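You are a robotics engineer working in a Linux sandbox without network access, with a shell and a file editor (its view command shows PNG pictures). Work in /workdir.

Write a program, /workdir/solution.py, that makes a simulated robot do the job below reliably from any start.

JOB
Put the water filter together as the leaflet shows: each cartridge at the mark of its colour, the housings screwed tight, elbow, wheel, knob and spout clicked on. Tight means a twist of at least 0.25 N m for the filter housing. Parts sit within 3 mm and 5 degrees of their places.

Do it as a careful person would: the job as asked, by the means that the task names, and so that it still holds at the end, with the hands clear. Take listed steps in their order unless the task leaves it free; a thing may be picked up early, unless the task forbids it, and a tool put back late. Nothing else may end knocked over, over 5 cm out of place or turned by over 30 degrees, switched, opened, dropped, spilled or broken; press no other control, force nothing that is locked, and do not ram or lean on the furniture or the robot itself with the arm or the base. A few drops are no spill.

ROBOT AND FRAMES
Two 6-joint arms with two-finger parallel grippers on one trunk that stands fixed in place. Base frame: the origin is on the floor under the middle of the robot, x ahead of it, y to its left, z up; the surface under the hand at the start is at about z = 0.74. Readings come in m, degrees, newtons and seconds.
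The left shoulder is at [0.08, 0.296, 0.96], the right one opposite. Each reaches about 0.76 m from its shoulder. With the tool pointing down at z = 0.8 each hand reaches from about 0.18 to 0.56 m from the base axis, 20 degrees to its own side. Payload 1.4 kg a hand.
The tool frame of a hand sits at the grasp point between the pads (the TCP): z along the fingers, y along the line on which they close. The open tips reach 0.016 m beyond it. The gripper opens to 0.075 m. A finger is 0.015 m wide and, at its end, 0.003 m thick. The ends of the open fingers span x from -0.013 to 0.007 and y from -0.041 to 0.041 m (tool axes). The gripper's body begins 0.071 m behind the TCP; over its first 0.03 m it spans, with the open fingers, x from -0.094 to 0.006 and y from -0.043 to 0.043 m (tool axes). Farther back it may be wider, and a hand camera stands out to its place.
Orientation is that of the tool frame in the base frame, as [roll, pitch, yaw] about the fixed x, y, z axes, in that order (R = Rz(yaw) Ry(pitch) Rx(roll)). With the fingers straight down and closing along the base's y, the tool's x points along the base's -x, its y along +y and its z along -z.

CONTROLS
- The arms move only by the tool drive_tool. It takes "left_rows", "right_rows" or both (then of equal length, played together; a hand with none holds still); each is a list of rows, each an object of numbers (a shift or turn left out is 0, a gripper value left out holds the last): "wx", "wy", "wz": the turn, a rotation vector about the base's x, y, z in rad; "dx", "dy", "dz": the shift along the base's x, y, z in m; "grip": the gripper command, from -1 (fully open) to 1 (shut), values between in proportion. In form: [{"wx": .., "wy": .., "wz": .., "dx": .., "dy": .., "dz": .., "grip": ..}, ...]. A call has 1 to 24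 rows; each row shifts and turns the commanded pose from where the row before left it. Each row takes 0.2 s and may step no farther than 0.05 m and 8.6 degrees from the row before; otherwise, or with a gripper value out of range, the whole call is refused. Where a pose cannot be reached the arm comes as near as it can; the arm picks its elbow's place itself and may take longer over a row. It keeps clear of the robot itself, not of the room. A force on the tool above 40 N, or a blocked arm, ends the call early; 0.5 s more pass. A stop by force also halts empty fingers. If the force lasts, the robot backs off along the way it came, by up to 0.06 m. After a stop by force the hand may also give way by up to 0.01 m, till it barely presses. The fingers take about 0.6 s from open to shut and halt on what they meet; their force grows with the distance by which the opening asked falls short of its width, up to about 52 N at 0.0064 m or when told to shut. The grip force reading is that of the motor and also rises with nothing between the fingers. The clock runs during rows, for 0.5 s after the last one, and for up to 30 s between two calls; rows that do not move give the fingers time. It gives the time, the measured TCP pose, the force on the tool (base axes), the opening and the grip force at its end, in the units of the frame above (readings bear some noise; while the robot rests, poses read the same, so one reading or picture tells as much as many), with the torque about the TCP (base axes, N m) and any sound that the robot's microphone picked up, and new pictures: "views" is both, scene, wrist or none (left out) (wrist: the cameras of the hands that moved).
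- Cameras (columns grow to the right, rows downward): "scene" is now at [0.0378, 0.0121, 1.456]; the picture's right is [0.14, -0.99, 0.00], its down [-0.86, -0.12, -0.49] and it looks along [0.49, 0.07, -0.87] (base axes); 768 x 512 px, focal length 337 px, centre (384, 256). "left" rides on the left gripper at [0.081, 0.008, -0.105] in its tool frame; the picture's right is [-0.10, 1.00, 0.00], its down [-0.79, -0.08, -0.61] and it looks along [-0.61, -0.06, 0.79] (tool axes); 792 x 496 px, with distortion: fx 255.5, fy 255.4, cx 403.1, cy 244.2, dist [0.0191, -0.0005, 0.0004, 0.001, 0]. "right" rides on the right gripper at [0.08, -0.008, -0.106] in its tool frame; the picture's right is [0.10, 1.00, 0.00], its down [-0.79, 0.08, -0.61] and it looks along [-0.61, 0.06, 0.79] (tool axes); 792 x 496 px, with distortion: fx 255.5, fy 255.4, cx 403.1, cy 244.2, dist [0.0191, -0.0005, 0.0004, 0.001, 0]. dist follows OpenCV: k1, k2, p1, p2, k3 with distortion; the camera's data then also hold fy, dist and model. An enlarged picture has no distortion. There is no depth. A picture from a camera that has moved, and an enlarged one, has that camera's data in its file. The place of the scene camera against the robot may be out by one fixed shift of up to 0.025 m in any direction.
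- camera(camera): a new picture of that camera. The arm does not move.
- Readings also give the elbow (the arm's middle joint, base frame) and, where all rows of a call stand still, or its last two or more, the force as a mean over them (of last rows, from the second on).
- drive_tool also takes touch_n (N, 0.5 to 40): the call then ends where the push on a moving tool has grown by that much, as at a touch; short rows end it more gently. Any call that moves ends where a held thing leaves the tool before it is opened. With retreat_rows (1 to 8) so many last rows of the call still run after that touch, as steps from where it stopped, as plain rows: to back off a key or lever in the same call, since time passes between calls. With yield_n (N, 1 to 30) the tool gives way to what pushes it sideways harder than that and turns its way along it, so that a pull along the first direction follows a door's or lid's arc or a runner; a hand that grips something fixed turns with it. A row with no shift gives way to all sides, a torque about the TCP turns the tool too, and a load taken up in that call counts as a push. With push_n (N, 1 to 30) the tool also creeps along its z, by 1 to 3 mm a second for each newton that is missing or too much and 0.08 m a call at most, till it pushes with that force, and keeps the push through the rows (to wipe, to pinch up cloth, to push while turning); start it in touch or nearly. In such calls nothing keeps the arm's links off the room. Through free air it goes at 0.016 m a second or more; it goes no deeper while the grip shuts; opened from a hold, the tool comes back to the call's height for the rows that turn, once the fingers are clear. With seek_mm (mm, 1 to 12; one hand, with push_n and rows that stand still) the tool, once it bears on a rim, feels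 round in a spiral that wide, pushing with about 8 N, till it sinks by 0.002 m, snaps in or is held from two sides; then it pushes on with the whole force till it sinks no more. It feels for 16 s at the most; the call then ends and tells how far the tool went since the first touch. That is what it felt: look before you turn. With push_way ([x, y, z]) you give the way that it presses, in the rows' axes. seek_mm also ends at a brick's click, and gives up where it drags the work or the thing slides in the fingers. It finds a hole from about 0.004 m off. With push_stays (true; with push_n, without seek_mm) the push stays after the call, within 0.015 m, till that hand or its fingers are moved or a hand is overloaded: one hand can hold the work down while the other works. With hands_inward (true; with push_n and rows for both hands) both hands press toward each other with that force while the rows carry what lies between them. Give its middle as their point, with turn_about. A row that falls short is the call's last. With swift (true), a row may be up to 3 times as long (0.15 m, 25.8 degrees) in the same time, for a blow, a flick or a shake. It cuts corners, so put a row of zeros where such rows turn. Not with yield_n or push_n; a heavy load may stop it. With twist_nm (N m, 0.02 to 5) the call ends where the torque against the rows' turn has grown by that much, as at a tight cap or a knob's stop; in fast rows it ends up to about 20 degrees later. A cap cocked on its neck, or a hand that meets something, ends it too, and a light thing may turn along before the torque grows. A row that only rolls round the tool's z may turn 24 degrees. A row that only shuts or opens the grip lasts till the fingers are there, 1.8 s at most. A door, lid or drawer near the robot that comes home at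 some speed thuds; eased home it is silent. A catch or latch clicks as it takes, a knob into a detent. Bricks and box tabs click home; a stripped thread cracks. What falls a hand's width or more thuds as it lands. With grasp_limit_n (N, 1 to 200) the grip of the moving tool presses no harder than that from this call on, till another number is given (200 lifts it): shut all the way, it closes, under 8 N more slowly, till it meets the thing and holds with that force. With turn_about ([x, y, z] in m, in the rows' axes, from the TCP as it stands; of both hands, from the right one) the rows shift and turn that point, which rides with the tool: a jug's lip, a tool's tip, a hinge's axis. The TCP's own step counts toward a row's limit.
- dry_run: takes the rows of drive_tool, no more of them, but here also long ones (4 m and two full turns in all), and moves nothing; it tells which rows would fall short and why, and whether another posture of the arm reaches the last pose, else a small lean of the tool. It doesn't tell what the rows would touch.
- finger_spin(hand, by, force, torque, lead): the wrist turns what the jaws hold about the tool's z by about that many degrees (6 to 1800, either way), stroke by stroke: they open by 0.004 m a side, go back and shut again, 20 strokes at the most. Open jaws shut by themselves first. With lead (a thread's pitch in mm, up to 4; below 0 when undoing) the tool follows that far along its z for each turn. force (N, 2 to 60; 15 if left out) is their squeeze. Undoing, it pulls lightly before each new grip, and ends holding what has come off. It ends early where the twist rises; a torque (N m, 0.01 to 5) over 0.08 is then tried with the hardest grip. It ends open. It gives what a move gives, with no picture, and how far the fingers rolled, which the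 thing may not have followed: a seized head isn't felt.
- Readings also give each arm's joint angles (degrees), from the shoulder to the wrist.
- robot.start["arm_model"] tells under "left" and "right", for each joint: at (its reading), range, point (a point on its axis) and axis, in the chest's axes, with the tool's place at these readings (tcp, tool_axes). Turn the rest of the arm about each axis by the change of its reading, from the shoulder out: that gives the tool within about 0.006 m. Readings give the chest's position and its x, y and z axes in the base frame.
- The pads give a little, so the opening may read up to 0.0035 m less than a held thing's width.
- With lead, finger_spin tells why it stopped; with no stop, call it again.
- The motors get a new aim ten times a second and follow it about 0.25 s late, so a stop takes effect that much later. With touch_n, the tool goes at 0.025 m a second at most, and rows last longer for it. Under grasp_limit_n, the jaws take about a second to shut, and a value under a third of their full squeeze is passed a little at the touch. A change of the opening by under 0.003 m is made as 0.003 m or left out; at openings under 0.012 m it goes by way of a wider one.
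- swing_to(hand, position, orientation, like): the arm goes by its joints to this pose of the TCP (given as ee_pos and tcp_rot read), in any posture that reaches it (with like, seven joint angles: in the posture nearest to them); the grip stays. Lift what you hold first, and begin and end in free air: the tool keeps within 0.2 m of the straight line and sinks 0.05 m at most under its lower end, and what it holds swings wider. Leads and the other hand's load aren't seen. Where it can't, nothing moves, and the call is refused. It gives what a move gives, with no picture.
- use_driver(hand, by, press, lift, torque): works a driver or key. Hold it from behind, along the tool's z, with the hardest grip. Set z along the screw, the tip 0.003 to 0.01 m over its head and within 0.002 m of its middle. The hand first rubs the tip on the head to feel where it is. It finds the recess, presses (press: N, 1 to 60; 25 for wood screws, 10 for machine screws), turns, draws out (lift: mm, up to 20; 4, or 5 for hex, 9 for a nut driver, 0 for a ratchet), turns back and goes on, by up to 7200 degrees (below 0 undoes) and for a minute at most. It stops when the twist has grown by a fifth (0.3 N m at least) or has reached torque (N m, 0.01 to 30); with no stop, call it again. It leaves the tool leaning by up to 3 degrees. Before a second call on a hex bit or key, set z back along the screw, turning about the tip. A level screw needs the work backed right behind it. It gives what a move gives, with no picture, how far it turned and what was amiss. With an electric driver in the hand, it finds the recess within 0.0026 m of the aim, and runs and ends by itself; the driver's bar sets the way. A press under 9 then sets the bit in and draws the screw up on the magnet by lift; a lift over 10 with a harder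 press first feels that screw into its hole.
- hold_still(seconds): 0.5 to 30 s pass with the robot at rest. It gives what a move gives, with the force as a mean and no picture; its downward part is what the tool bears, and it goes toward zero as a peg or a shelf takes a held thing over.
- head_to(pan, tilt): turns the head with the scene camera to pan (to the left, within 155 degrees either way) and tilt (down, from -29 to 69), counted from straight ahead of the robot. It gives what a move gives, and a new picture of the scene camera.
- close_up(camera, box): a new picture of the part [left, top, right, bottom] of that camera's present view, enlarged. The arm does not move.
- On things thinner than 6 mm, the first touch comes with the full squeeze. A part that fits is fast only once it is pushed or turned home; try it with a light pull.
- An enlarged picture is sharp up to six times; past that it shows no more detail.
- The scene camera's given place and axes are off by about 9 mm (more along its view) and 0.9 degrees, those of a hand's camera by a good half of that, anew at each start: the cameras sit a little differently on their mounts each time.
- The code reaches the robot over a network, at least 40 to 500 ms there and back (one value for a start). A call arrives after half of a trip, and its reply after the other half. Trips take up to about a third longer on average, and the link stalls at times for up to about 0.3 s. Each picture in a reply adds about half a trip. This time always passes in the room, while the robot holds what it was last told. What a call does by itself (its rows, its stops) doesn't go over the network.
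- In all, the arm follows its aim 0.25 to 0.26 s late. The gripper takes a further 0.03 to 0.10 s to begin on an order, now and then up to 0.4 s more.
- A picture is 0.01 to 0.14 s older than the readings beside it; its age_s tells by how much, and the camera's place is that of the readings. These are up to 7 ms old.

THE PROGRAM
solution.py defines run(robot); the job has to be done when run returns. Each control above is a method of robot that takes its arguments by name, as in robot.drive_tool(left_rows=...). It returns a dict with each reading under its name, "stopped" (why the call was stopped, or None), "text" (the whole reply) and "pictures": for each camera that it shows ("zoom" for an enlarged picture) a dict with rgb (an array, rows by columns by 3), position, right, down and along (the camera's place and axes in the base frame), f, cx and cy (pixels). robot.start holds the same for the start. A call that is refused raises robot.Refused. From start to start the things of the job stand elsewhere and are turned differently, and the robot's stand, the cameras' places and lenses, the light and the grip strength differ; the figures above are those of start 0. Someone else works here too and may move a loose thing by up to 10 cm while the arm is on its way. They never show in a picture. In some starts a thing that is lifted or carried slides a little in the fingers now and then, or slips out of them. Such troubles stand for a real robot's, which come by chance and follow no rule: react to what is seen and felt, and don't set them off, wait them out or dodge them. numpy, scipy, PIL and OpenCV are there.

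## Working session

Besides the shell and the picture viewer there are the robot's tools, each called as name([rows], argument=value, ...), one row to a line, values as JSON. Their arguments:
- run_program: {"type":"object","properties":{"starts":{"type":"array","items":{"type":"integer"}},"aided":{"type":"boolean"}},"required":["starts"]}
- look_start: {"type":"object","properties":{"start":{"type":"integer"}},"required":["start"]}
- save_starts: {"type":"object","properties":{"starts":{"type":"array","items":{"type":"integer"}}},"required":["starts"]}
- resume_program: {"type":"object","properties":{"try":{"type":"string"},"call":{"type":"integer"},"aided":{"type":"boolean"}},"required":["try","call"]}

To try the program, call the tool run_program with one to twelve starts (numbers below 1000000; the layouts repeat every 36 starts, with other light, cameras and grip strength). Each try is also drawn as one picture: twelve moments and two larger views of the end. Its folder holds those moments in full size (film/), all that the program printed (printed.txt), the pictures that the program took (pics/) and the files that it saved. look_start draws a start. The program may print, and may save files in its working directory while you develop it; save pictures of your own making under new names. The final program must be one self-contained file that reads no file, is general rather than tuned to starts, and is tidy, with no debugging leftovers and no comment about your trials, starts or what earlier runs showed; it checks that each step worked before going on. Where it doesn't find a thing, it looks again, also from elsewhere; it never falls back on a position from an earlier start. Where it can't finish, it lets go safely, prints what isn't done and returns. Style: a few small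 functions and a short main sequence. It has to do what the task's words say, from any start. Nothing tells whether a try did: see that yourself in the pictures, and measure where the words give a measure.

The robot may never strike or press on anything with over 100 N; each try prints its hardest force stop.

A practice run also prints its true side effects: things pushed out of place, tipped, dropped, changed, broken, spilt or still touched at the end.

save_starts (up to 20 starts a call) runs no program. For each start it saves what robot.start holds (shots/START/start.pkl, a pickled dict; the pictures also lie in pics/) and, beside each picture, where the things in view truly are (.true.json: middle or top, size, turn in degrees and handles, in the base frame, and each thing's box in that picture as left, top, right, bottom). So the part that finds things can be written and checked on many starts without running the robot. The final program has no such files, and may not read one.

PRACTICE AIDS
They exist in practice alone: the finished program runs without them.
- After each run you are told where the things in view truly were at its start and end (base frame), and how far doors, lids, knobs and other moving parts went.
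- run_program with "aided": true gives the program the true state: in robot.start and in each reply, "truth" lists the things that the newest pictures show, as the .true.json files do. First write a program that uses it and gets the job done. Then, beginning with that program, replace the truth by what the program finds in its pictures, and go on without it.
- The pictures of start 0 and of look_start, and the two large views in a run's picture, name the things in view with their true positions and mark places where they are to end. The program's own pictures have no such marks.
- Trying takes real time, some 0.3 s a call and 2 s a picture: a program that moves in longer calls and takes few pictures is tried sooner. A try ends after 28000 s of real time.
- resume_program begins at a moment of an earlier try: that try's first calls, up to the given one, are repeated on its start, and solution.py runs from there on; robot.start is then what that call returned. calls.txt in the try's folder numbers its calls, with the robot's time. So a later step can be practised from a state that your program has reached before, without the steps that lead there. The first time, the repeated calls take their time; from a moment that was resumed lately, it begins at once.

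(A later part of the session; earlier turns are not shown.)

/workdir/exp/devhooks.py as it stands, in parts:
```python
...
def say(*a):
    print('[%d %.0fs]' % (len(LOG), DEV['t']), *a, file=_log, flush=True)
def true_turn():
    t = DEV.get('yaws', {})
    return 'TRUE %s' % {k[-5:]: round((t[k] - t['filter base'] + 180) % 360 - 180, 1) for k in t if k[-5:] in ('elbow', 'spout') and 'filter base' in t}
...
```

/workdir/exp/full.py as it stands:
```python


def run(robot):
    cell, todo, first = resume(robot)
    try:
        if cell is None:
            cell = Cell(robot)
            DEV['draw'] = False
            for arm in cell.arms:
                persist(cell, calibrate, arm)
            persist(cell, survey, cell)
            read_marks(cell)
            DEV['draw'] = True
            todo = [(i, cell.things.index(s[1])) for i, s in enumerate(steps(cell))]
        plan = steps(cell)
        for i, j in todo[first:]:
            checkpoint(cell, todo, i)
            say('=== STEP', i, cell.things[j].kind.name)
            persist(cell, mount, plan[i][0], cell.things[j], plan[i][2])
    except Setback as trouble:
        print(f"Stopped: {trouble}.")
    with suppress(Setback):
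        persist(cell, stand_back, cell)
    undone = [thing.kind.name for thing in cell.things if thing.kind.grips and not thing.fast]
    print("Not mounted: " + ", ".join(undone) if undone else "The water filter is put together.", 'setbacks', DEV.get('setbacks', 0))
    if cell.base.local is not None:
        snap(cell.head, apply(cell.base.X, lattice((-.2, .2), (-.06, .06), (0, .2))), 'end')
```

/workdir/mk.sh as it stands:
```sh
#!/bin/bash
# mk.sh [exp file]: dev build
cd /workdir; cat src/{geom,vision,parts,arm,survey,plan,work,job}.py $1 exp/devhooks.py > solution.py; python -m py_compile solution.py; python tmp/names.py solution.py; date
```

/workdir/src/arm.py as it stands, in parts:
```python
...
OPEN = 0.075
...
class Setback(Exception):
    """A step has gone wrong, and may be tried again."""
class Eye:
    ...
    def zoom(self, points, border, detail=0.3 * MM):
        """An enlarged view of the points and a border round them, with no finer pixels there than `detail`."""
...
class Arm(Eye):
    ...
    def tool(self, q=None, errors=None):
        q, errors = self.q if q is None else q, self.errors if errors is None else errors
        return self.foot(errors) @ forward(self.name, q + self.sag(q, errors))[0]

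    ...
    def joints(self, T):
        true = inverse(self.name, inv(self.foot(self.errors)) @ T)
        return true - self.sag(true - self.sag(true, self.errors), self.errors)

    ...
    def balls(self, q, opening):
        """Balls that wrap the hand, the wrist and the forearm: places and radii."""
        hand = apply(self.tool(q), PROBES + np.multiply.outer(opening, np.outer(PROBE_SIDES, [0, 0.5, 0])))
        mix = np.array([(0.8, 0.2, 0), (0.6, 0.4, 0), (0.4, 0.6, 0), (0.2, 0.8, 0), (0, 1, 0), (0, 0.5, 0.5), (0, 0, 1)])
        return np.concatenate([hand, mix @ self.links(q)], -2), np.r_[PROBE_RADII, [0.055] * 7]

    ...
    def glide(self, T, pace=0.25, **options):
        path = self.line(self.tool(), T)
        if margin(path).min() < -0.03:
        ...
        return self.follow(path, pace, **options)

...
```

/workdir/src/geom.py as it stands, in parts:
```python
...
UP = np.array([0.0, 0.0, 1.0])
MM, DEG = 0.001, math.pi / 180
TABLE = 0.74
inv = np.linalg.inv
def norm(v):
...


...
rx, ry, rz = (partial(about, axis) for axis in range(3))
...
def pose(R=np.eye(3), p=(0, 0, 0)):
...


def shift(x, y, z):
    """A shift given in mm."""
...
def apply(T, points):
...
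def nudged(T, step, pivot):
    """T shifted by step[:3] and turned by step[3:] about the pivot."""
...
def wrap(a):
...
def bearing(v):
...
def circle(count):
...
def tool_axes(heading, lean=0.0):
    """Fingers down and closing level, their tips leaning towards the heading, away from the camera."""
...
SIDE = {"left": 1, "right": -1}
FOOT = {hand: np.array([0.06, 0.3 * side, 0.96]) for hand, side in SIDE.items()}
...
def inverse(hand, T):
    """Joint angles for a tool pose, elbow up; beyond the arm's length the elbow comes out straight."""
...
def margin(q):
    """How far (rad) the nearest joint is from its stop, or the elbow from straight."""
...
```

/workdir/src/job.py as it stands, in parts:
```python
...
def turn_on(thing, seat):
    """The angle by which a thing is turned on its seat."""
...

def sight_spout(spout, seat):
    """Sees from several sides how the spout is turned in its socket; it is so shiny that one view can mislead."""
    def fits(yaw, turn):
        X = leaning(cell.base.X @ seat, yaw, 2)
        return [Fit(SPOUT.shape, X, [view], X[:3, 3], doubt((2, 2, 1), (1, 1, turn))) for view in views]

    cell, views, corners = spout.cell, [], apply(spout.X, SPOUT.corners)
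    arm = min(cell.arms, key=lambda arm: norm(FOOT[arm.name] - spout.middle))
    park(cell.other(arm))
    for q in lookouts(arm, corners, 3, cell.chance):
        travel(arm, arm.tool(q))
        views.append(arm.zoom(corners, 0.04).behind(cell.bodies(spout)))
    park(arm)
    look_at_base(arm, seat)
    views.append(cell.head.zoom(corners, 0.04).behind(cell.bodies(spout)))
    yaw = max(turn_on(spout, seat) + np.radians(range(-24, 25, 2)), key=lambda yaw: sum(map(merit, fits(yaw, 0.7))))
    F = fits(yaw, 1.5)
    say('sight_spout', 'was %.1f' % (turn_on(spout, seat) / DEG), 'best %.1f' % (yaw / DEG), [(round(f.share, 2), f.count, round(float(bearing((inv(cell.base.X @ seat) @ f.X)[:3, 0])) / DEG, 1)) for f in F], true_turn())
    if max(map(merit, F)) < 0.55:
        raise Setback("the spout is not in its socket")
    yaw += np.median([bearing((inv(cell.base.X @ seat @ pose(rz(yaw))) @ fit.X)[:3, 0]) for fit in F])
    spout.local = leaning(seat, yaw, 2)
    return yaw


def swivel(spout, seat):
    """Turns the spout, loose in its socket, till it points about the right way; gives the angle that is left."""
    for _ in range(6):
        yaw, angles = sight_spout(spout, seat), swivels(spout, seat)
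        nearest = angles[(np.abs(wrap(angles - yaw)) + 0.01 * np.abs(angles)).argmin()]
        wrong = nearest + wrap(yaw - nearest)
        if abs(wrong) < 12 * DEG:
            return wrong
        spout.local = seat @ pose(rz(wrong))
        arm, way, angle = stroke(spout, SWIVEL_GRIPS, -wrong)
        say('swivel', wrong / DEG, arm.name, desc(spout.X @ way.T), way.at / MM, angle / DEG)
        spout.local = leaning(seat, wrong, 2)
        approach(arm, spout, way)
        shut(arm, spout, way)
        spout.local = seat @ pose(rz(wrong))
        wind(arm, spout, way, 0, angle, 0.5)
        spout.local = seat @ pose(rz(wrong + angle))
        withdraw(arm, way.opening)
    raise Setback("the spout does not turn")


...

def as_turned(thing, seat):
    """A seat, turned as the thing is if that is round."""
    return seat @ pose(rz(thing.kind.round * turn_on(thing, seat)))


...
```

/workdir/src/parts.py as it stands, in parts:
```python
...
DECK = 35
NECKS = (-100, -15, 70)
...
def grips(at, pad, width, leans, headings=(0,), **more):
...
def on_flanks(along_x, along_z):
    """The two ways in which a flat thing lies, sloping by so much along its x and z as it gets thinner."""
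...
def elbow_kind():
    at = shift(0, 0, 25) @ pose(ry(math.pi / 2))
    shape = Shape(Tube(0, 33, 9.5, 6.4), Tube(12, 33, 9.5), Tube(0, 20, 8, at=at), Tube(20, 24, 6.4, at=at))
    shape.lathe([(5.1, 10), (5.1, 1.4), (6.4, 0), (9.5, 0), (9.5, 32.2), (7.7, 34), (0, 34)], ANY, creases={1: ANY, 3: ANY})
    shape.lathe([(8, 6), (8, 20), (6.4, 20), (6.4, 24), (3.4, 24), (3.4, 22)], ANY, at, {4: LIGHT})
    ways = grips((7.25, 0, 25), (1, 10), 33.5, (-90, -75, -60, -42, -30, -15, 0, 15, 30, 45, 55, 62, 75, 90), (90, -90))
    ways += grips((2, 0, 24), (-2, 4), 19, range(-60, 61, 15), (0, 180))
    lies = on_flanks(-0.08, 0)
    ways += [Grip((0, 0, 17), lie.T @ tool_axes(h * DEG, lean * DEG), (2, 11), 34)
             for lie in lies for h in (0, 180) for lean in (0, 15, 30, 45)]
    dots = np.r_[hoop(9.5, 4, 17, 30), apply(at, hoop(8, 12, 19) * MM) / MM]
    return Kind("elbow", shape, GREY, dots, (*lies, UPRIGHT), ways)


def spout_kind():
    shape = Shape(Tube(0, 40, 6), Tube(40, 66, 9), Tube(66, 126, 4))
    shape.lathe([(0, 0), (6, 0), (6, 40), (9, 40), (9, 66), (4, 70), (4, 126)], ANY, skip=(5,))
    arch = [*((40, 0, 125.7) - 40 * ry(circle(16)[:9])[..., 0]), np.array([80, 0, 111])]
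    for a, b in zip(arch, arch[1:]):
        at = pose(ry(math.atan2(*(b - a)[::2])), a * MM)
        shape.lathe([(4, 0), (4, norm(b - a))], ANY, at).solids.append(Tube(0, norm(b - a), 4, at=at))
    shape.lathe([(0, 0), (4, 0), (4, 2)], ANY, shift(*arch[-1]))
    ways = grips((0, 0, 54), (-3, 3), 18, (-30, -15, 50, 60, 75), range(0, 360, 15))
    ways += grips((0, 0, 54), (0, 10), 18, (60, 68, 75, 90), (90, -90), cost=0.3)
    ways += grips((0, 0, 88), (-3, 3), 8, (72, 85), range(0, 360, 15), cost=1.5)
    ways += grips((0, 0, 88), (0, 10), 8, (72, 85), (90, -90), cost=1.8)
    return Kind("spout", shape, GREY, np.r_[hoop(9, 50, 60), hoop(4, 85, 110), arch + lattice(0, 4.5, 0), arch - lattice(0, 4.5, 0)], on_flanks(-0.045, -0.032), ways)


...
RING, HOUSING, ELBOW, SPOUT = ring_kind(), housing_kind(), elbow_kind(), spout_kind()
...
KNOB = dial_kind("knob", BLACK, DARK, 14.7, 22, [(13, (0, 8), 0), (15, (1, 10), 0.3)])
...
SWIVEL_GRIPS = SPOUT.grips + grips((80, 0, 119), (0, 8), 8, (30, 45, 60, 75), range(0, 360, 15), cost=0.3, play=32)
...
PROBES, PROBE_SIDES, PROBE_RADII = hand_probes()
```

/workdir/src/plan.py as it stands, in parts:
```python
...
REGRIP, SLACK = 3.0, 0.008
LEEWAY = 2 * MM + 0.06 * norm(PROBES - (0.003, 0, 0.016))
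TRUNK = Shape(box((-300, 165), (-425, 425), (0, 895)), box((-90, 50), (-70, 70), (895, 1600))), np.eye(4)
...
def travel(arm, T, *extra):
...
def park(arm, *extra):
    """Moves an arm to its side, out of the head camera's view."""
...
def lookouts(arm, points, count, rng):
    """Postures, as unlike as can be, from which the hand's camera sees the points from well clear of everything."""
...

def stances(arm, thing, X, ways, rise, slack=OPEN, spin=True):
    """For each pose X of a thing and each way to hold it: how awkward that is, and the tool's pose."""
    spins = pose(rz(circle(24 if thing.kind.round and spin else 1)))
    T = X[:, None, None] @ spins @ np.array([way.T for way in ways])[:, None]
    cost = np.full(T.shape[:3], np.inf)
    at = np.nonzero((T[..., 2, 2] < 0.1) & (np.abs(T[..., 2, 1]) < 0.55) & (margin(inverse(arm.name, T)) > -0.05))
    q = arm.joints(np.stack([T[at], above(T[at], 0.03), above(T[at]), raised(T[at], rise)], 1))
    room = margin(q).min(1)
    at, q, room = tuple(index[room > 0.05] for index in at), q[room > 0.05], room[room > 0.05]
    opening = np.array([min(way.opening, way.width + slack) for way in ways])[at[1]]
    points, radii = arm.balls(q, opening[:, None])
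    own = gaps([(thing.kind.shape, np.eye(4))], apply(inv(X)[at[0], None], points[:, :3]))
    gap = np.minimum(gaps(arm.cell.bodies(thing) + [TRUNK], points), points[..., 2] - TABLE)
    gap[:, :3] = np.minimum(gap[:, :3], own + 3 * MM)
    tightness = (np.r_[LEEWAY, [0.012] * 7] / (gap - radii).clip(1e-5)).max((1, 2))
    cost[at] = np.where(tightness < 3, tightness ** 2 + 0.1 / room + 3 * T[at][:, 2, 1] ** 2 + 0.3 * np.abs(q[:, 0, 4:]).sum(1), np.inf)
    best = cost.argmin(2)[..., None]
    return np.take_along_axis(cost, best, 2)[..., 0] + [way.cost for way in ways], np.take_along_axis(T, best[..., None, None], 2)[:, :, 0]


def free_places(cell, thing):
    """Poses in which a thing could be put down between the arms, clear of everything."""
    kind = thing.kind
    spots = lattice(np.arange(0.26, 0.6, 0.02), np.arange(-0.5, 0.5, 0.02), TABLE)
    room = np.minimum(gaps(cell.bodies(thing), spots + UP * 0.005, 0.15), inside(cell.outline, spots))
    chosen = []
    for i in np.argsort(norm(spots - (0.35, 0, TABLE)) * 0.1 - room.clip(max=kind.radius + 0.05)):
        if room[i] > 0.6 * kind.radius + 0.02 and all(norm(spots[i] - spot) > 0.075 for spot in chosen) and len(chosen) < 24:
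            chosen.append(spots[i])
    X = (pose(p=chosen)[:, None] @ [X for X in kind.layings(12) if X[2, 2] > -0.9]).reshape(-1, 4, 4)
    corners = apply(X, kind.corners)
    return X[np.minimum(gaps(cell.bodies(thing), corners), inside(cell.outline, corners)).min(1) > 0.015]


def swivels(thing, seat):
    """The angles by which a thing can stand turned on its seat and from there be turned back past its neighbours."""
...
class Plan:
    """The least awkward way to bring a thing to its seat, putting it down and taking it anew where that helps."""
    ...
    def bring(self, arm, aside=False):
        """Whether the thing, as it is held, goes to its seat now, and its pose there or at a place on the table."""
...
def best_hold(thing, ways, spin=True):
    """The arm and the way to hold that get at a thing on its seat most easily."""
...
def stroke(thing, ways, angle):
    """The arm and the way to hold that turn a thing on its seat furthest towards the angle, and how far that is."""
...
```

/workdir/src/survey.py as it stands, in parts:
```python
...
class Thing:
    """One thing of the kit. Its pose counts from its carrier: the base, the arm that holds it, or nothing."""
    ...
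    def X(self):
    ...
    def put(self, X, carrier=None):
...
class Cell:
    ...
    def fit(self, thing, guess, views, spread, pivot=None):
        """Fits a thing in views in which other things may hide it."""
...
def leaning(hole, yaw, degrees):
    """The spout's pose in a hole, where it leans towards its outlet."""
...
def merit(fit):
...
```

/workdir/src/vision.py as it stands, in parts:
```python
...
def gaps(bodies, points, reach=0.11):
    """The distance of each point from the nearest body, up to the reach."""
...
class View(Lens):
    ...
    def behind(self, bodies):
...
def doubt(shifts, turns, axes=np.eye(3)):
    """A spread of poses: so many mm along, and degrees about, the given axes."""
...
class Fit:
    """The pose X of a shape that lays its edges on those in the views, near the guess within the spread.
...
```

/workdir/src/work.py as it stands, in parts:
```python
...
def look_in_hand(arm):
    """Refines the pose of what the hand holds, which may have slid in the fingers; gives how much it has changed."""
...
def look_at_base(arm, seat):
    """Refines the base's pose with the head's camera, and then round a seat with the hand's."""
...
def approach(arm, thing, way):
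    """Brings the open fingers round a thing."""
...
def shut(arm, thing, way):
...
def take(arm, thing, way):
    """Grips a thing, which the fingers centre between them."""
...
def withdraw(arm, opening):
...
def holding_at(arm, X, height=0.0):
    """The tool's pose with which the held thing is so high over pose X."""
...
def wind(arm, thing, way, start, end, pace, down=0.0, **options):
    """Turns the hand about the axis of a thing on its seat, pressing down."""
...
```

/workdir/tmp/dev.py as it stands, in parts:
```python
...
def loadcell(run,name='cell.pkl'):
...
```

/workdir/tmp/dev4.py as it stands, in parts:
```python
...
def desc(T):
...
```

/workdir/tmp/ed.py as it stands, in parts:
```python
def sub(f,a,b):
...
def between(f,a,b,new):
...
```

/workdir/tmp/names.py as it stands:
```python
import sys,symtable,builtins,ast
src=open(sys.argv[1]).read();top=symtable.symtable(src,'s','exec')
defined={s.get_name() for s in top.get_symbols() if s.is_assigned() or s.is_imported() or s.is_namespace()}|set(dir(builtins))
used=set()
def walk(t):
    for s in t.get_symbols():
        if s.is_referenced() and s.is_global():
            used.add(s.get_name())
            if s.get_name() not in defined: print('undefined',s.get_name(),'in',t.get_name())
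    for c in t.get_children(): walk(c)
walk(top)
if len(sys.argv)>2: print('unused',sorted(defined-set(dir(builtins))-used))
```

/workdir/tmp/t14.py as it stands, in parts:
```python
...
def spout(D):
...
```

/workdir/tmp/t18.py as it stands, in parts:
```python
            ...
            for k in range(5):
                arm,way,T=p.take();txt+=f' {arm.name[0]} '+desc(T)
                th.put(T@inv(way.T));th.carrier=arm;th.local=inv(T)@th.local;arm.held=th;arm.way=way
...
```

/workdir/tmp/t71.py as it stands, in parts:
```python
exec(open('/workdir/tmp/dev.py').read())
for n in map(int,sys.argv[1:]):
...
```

```bash
cd /workdir; cp -r src src_bak5; cat > tmp/e1.py <<'E'
exec(open('tmp/ed.py').read())
between('plan','def stances(','def free_places(','''def stances(arm, thing, X, ways, rise, slack=OPEN, spin=True):
    """For each pose X of a thing and each way to hold it: how awkward that is, and the tool's pose."""
    spins = pose(rz(circle(24 if thing.kind.round and spin else 1)))
    T = X[:, None, None] @ spins @ np.array([way.T for way in ways])[:, None]
    cost = np.full(T.shape[:3], np.inf)
    at = np.nonzero((T[..., 2, 2] < 0.1) & (np.abs(T[..., 2, 1]) < 0.55) & (margin(inverse(arm.name, T)) > -0.05))
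    opening = np.array([min(way.opening, way.width + slack) for way in ways])[at[1]]
    bodies, itself = arm.cell.bodies(thing) + [TRUNK], [(thing.kind.shape, np.eye(4))]
    room, tightness = np.full(len(opening), np.inf), np.zeros(len(opening))
    for move, own in ((np.copy, itself), (partial(above, far=0.03), itself), (above, itself), (partial(raised, height=rise), [])):
        left = np.flatnonzero((room > 0.05) & (tightness < 3))
        for some in np.array_split(left, 1 + len(left) // 300):
            q = arm.joints(move(T[tuple(index[some] for index in at)]))
            points, radii = arm.balls(q, opening[some])
            gap = np.min([gaps(bodies, points), gaps(own, apply(inv(X[at[0][some]]), points)) + 3 * MM, points[..., 2] - TABLE], 0)
            room[some] = np.minimum(room[some], margin(q))
            tightness[some] = np.maximum(tightness[some], (LEEWAY / (gap - radii).clip(1e-5)).max(1))
    posture = 3 * T[at][:, 2, 1] ** 2 + 0.3 * np.abs(arm.joints(T[at])[:, 4:]).sum(1)
    cost[at] = np.where((room > 0.05) & (tightness < 3), tightness ** 2 + 0.1 / room + posture, np.inf)
    best = cost.argmin(2)[..., None]
    return np.take_along_axis(cost, best, 2)[..., 0] + [way.cost for way in ways], np.take_along_axis(T, best[..., None, None], 2)[:, :, 0]


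''')
sub('plan','LEEWAY = 2 * MM + 0.06 * norm(PROBES - (0.003, 0, 0.016))','LEEWAY = np.r_[2 * MM + 0.06 * norm(PROBES - (0.003, 0, 0.016)), [0.012] * 7]')
sub('parts','''    lies = on_flanks(-0.08, 0)
''','''    ways += grips((7.25, 0, 25), (1, 10), 33.5, [55], (85.4, -85.4)) + grips((7.25, 0, 25), (1, 10), 33.5, [-42], (94.6, -94.6))
    lies = on_flanks(-0.08, 0)
''')
E
cat tmp/ed.py; python tmp/e1.py; /usr/bin/time -v env ONLY=elbow,spout python tmp/t18.py 21 5 2>&1 | grep -E "^[0-9]|Maximum res|Elapsed|Error|error" | cut -c1-400
```

```text
def sub(f,a,b):
    f='/workdir/src/'+f+'.py' if '/' not in f else f
    s=open(f).read(); assert s.count(a)==1,(f,a,s.count(a)); open(f,'w').write(s.replace(a,b))
def between(f,a,b,new):
    f='/workdir/src/'+f+'.py' if '/' not in f else f
    s=open(f).read(); i=s.index(a); j=s.index(b,i) if b else len(s); open(f,'w').write(s[:i]+new+s[j:])
```

```bash
cd /workdir; echo 'import resource;print("peak MB",resource.getrusage(resource.RUSAGE_SELF).ru_maxrss//1024)' >> tmp/t18.py; time ONLY=elbow,spout python tmp/t18.py 21 5 2>&1 | cut -c1-400
```

```text
21 [0.55 0.16] -94 elbow: l h31 l48>h85 l-42 l h90 l15>h-4 l15 8s | spout: l h-47 l58>h-19 l60 S r h86 l75 @80 -105 P r h71 l72 @88 L3 2s
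5 [ 0.59 -0.  ] -75 elbow: l h-35 l45>h-30 l45 l h60 l48>h115 l-42 l h30 l45>h-75 l45 8s | spout: r h-21 l73>h0 l72 S r h45 l75 @80 -60 P r h60 l85 @88 L3 6s
peak MB 155
real	0m25.433s
user	0m39.269s
sys	0m0.495s
```

```bash
cd /workdir; cat > tmp/e2.py <<'E'
exec(open('tmp/ed.py').read())
sub('parts','(-30, -15, 50, 60, 75), range(0, 360, 15))','(-30, -15, 50, 60, 68, 75), range(0, 360, 5))')
sub('parts','8, (72, 85), range(0, 360, 15), cost=1.5)','8, (66, 72, 78, 85), range(0, 360, 5), cost=1.5)')
E
python tmp/e2.py; python tmp/t71.py 5 17 21 25 | cut -c1-220
```

```text
5 [ 0.66 -0.15  0.77] -75.0
   -10 18 ['2.4 r h55 l86 @88 p3 m0.53', '2.6 r h60 l79 @88 p3 m0.47', '2.8 r h70 l73 @88 p3 m0.31', '3.0 r h65 l73 @88 p3 m0.38']
   -5 13 ['2.9 r h55 l86 @88 p3 m0.53', '3.1 r h70 l73 @88 p3 m0.31', '3.1 r h60 l86 @88 p3 m0.49', '3.3 r h60 l79 @88 p3 m0.47']
   0 7 ['3.2 r h60 l86 @88 p3 m0.49', '3.4 r h65 l79 @88 p3 m0.42', '3.6 r h75 l73 @88 p3 m0.20', '4.0 r h70 l73 @88 p3 m0.31']
   5 3 ['4.5 r h75 l73 @88 p3 m0.20', '6.6 r h60 l87 @88 p3 m0.49', '7.1 r h65 l79 @88 p3 m0.42']
   10 0 []
17 [ 0.68 -0.16  0.77] -81.0
   -10 14 ['2.8 r h64 l73 @88 p3 m0.29', '2.9 r h59 l73 @88 p3 m0.35', '3.1 r h69 l73 @88 p3 m0.19', '3.2 r h49 l79 @88 p3 m0.48']
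   -5 9 ['3.1 r h64 l73 @88 p3 m0.29', '3.1 r h69 l73 @88 p3 m0.19', '3.8 r h59 l73 @88 p3 m0.36', '5.7 r h69 l67 @88 p3 m0.10']
   0 4 ['3.3 r h69 l73 @88 p3 m0.19', '3.9 r h64 l73 @88 p3 m0.29', '9.0 r h54 l79 @88 p3 m0.44', '12.2 r h69 l67 @88 p3 m0.10']
   5 1 ['4.2 r h69 l73 @88 p3 m0.19']
   10 0 []
21 [ 0.56 -0.    0.77] -94.0
   -10 44 ['2.2 r h96 l67 @54 p3 m0.22', '2.3 r h91 l59 @54 p3 m0.27', '2.3 r h66 l66 @88 p3 m0.58', '2.3 r h71 l66 @88 p3 m0.55']
   -5 34 ['2.2 r h96 l67 @54 p3 m0.22', '2.4 r h71 l66 @88 p3 m0.55', '2.4 r h56 l73 @88 p3 m0.67', '2.4 r h76 l66 @88 p3 m0.51']
   0 28 ['2.2 r h96 l68 @54 p3 m0.23', '2.4 r h76 l66 @88 p3 m0.51', '2.4 r h61 l73 @88 p3 m0.65', '2.5 r h66 l73 @88 p3 m0.62']
   5 25 ['2.2 r h96 l68 @54 p3 m0.23', '2.5 r h66 l73 @88 p3 m0.62', '2.5 r h81 l66 @88 p3 m0.46', '2.5 r h71 l73 @88 p3 m0.59']
   10 24 ['2.2 r h96 l68 @54 p3 m0.23', '2.3 r h96 l68 @54 p10 m0.23', '2.5 r h71 l73 @88 p3 m0.59', '2.6 r h76 l73 @88 p3 m0.55']
25 [ 0.57 -0.02  0.77] -83.0
   -10 37 ['2.2 r h-93 l-30 @54 p3 m0.08', '2.3 r h57 l79 @88 p3 m0.66', '2.4 r h47 l86 @88 p3 m0.33', '2.4 r h52 l86 @88 p3 m0.36']
   -5 29 ['2.2 r h-93 l-30 @54 p3 m0.08', '2.4 r h52 l86 @88 p3 m0.36', '2.4 r h57 l79 @88 p3 m0.65', '2.4 r h67 l73 @88 p3 m0.63']
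   0 22 ['2.2 r h-93 l-30 @54 p3 m0.08', '2.6 r h72 l73 @88 p3 m0.59', '2.6 r h77 l73 @88 p3 m0.55', '2.7 r h87 l66 @88 p3 m0.38']
   5 17 ['2.2 r h-93 l-31 @54 p3 m0.08', '2.7 r h77 l73 @88 p3 m0.55', '2.7 r h82 l73 @88 p3 m0.47', '2.8 r h87 l67 @88 p3 m0.39']
   10 12 ['2.2 r h-93 l-31 @54 p3 m0.08', '2.8 r h82 l73 @88 p3 m0.47', '2.8 r h87 l73 @88 p3 m0.40', '2.9 r h77 l73 @88 p3 m0.55']
```

```bash
cd /workdir; cat > tmp/e3.py <<'E'
exec(open('tmp/ed.py').read())
between('job','def sight_spout(','def as_turned(','''def sight_spout(spout, seat):
    """Sees from several sides how the spout is turned in its socket, for it is so shiny that one view can mislead.

    Gives whether it was seen clearly.
    """
    def turned(angle):
        return nudged(spout.X, np.r_[0, 0, 0, angle * UP], spout.X[:3, 3])

    def fits(angle, turn):
        return [Fit(SPOUT.shape, turned(angle), [view], spout.X[:3, 3], doubt((2, 2, 1), (1, 1, turn))) for view in views]

    cell, views, corners = spout.cell, [], apply(spout.X, SPOUT.corners)
    arm, other = sorted(cell.arms, key=lambda arm: (arm.held is spout, norm(FOOT[arm.name] - spout.middle)))
    if other.held is None:
        park(other)
    for q in lookouts(arm, corners, 3, cell.chance):
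        with suppress(Setback):
            travel(arm, arm.tool(q))
            views.append(arm.zoom(corners, 0.04).behind(cell.bodies(spout)))
    park(arm)
    look_at_base(arm, seat)
    views.append(cell.head.zoom(corners, 0.04).behind(cell.bodies(spout)))
    angle = max(np.radians(range(-24, 25, 2)), key=lambda angle: sum(fit.count * (fit.share - 0.4) for fit in fits(angle, 0.7)))
    clear = [fit for fit in fits(angle, 1.5) if merit(fit) > 0.55 and fit.covariance[5, 5] < DEG ** 2]
    say('sight_spout', 'was %.1f' % (turn_on(spout, seat) / DEG), 'best %.1f' % ((turn_on(spout, seat) + angle) / DEG), [(round(f.share, 2), f.count, round(float(bearing((inv(cell.base.X @ seat) @ f.X)[:3, 0])) / DEG, 1), round(f.covariance[5, 5] ** .5 / DEG, 2)) for f in fits(angle, 1.5)], true_turn())
    if clear:
        spout.put(turned(np.median([wrap(bearing(fit.X[:3, 0]) - bearing(spout.X[:3, 0])) for fit in clear])), spout.carrier)
    return bool(clear)


def swivel(spout, seat):
    """Turns the spout, loose in its socket, till one more hold can set it right; gives the arm and the way for that."""
    for _ in range(7):
        spout.local = leaning(seat, turn_on(spout, seat), 2)
        if not sight_spout(spout, seat):
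            raise Setback("the spout is not in its socket")
        yaw, angles = turn_on(spout, seat), swivels(spout, seat)
        nearest = angles[(np.abs(wrap(angles - yaw)) + 0.01 * np.abs(angles)).argmin()]
        wrong = nearest + wrap(yaw - nearest)
        spout.local = seat @ pose(rz(wrong))
        last = stroke(spout, SPOUT.grips, -wrong) if abs(wrong) < 12 * DEG else None
        arm, way, angle = last or stroke(spout, SWIVEL_GRIPS, -wrong - math.copysign(BACKLASH, wrong)) or (None,) * 3
        if arm is None:
            raise Setback("no hand gets at the spout")
        say('swivel', wrong / DEG, arm.name, desc(spout.X @ way.T), way.at / MM, angle / DEG, bool(last))
        spout.local = leaning(seat, wrong, 2)
        if last:
            return arm, way
        approach(arm, spout, way)
        shut(arm, spout, way)
        spout.local = seat @ pose(rz(wrong))
        wind(arm, spout, way, 0, angle, 0.5)
        spout.local = seat @ pose(rz(wrong + angle))
        withdraw(arm, way.opening)
    raise Setback("the spout does not turn")


def take_again(thing, seat):
    """Grips a part that stands loosely on its seat, and sets it straight; gives the arm."""
    arm, way = swivel(thing, seat) if thing.kind is SPOUT else best_hold(thing, thing.kind.grips)
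    say('press grip', arm.name, desc(thing.X @ way.T), way.at / MM)
    take(arm, thing, way)
    look_at_base(arm, seat)
    look_in_hand(arm)
    say('taken again', turn_on(thing, seat) / DEG, true_turn())
    if thing.kind is SPOUT:
        sight_spout(thing, seat)
    arm.glide(holding_at(arm, arm.cell.base.X @ as_turned(thing, seat)), free=False)
    say('set straight', turn_on(thing, seat) / DEG, true_turn())
    return arm


''')
E
echo
```

```text
(no output)
```

```bash
cd /workdir; python - <<'E'
s=open('tmp/e3.py').read()
a=s.index("        spout.local = seat @ pose(rz(wrong))\n        last");b=s.index("        approach(arm, spout, way)\n        shut")
s=s[:a]+'''        if abs(wrong) < 12 * DEG:
            with suppress(Setback):
                return stroke(spout, SPOUT.grips, -wrong)[:2]
        spout.local = seat @ pose(rz(wrong))
        arm, way, angle = stroke(spout, SWIVEL_GRIPS, -wrong - math.copysign(2 * DEG, wrong))
        say('swivel', wrong / DEG, arm.name, desc(spout.X @ way.T), way.at / MM, angle / DEG)
        spout.local = leaning(seat, wrong, 2)
'''+s[b:]
open('tmp/e3.py','w').write(s)
E
python tmp/e3.py; cat > tmp/t72.py <<'E'
exec(open('/workdir/tmp/dev.py').read())
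def say(*a):pass
for run in sys.argv[1:]:
  for clutter in (1,0):
    cell=loadcell(run)
    for a in cell.arms: a.q=a.aim=a.joints(pose(tool_axes(1.4*SIDE[a.name]),(0.12,0.58*SIDE[a.name],1.0)))
    for kind, seat in [(HOUSING, shift(x, 0, DECK + 4)) for x in NECKS] + [(KNOB, shift(160, -28, DECK))]:
        g=Thing(cell,kind);g.local,g.carrier=seat,cell.base;cell.things.append(g)
    if not clutter:
        for t in cell.rings+cell.cartridges+cell.housings+[cell.knob,cell.wheel]: t.local=None
    th=cell.spout;seat=shift(160,30,DECK)@pose(rz(-math.pi/2));p=Plan(th,seat,.034);txt=''
    try:
        for k in range(5):
            arm,way,T=p.take();txt+=f' {arm.name[0]} '+desc(T)+'@%.0f'%(way.at[2]/MM)
            th.put(T@inv(way.T));th.carrier=arm;th.local=inv(T)@th.local;arm.held=th;arm.way=way
            final,X=p.bring(arm);txt+='>'+desc(X@inv(th.local))
            arm.held=None;th.put(X)
            if final:break
    except Setback as e: txt+=' FAIL '+str(e)
    print(run,clutter,txt,flush=True)
E
time python tmp/t72.py 031_start277 031_start261
```

```text
031_start277 1  r h114 l-27@54>h-92 l-30
031_start277 0  r h-36 l59@54>h-2 l60
031_start261 1  FAIL the spout is out of reach
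031_start261 0  r h31 l72@88>h60 l-20 l h60 l-24@54>h30 l68
real	1m16.020s
user	2m11.136s
sys	0m1.545s
```

```bash
cd /workdir; ./mk.sh exp/full.py; du -sh runs; df -h /workdir | tail -1
```

```text
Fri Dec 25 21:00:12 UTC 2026
6.9G	runs
/dev/vda        252G  8.7G   73G  11% /
```

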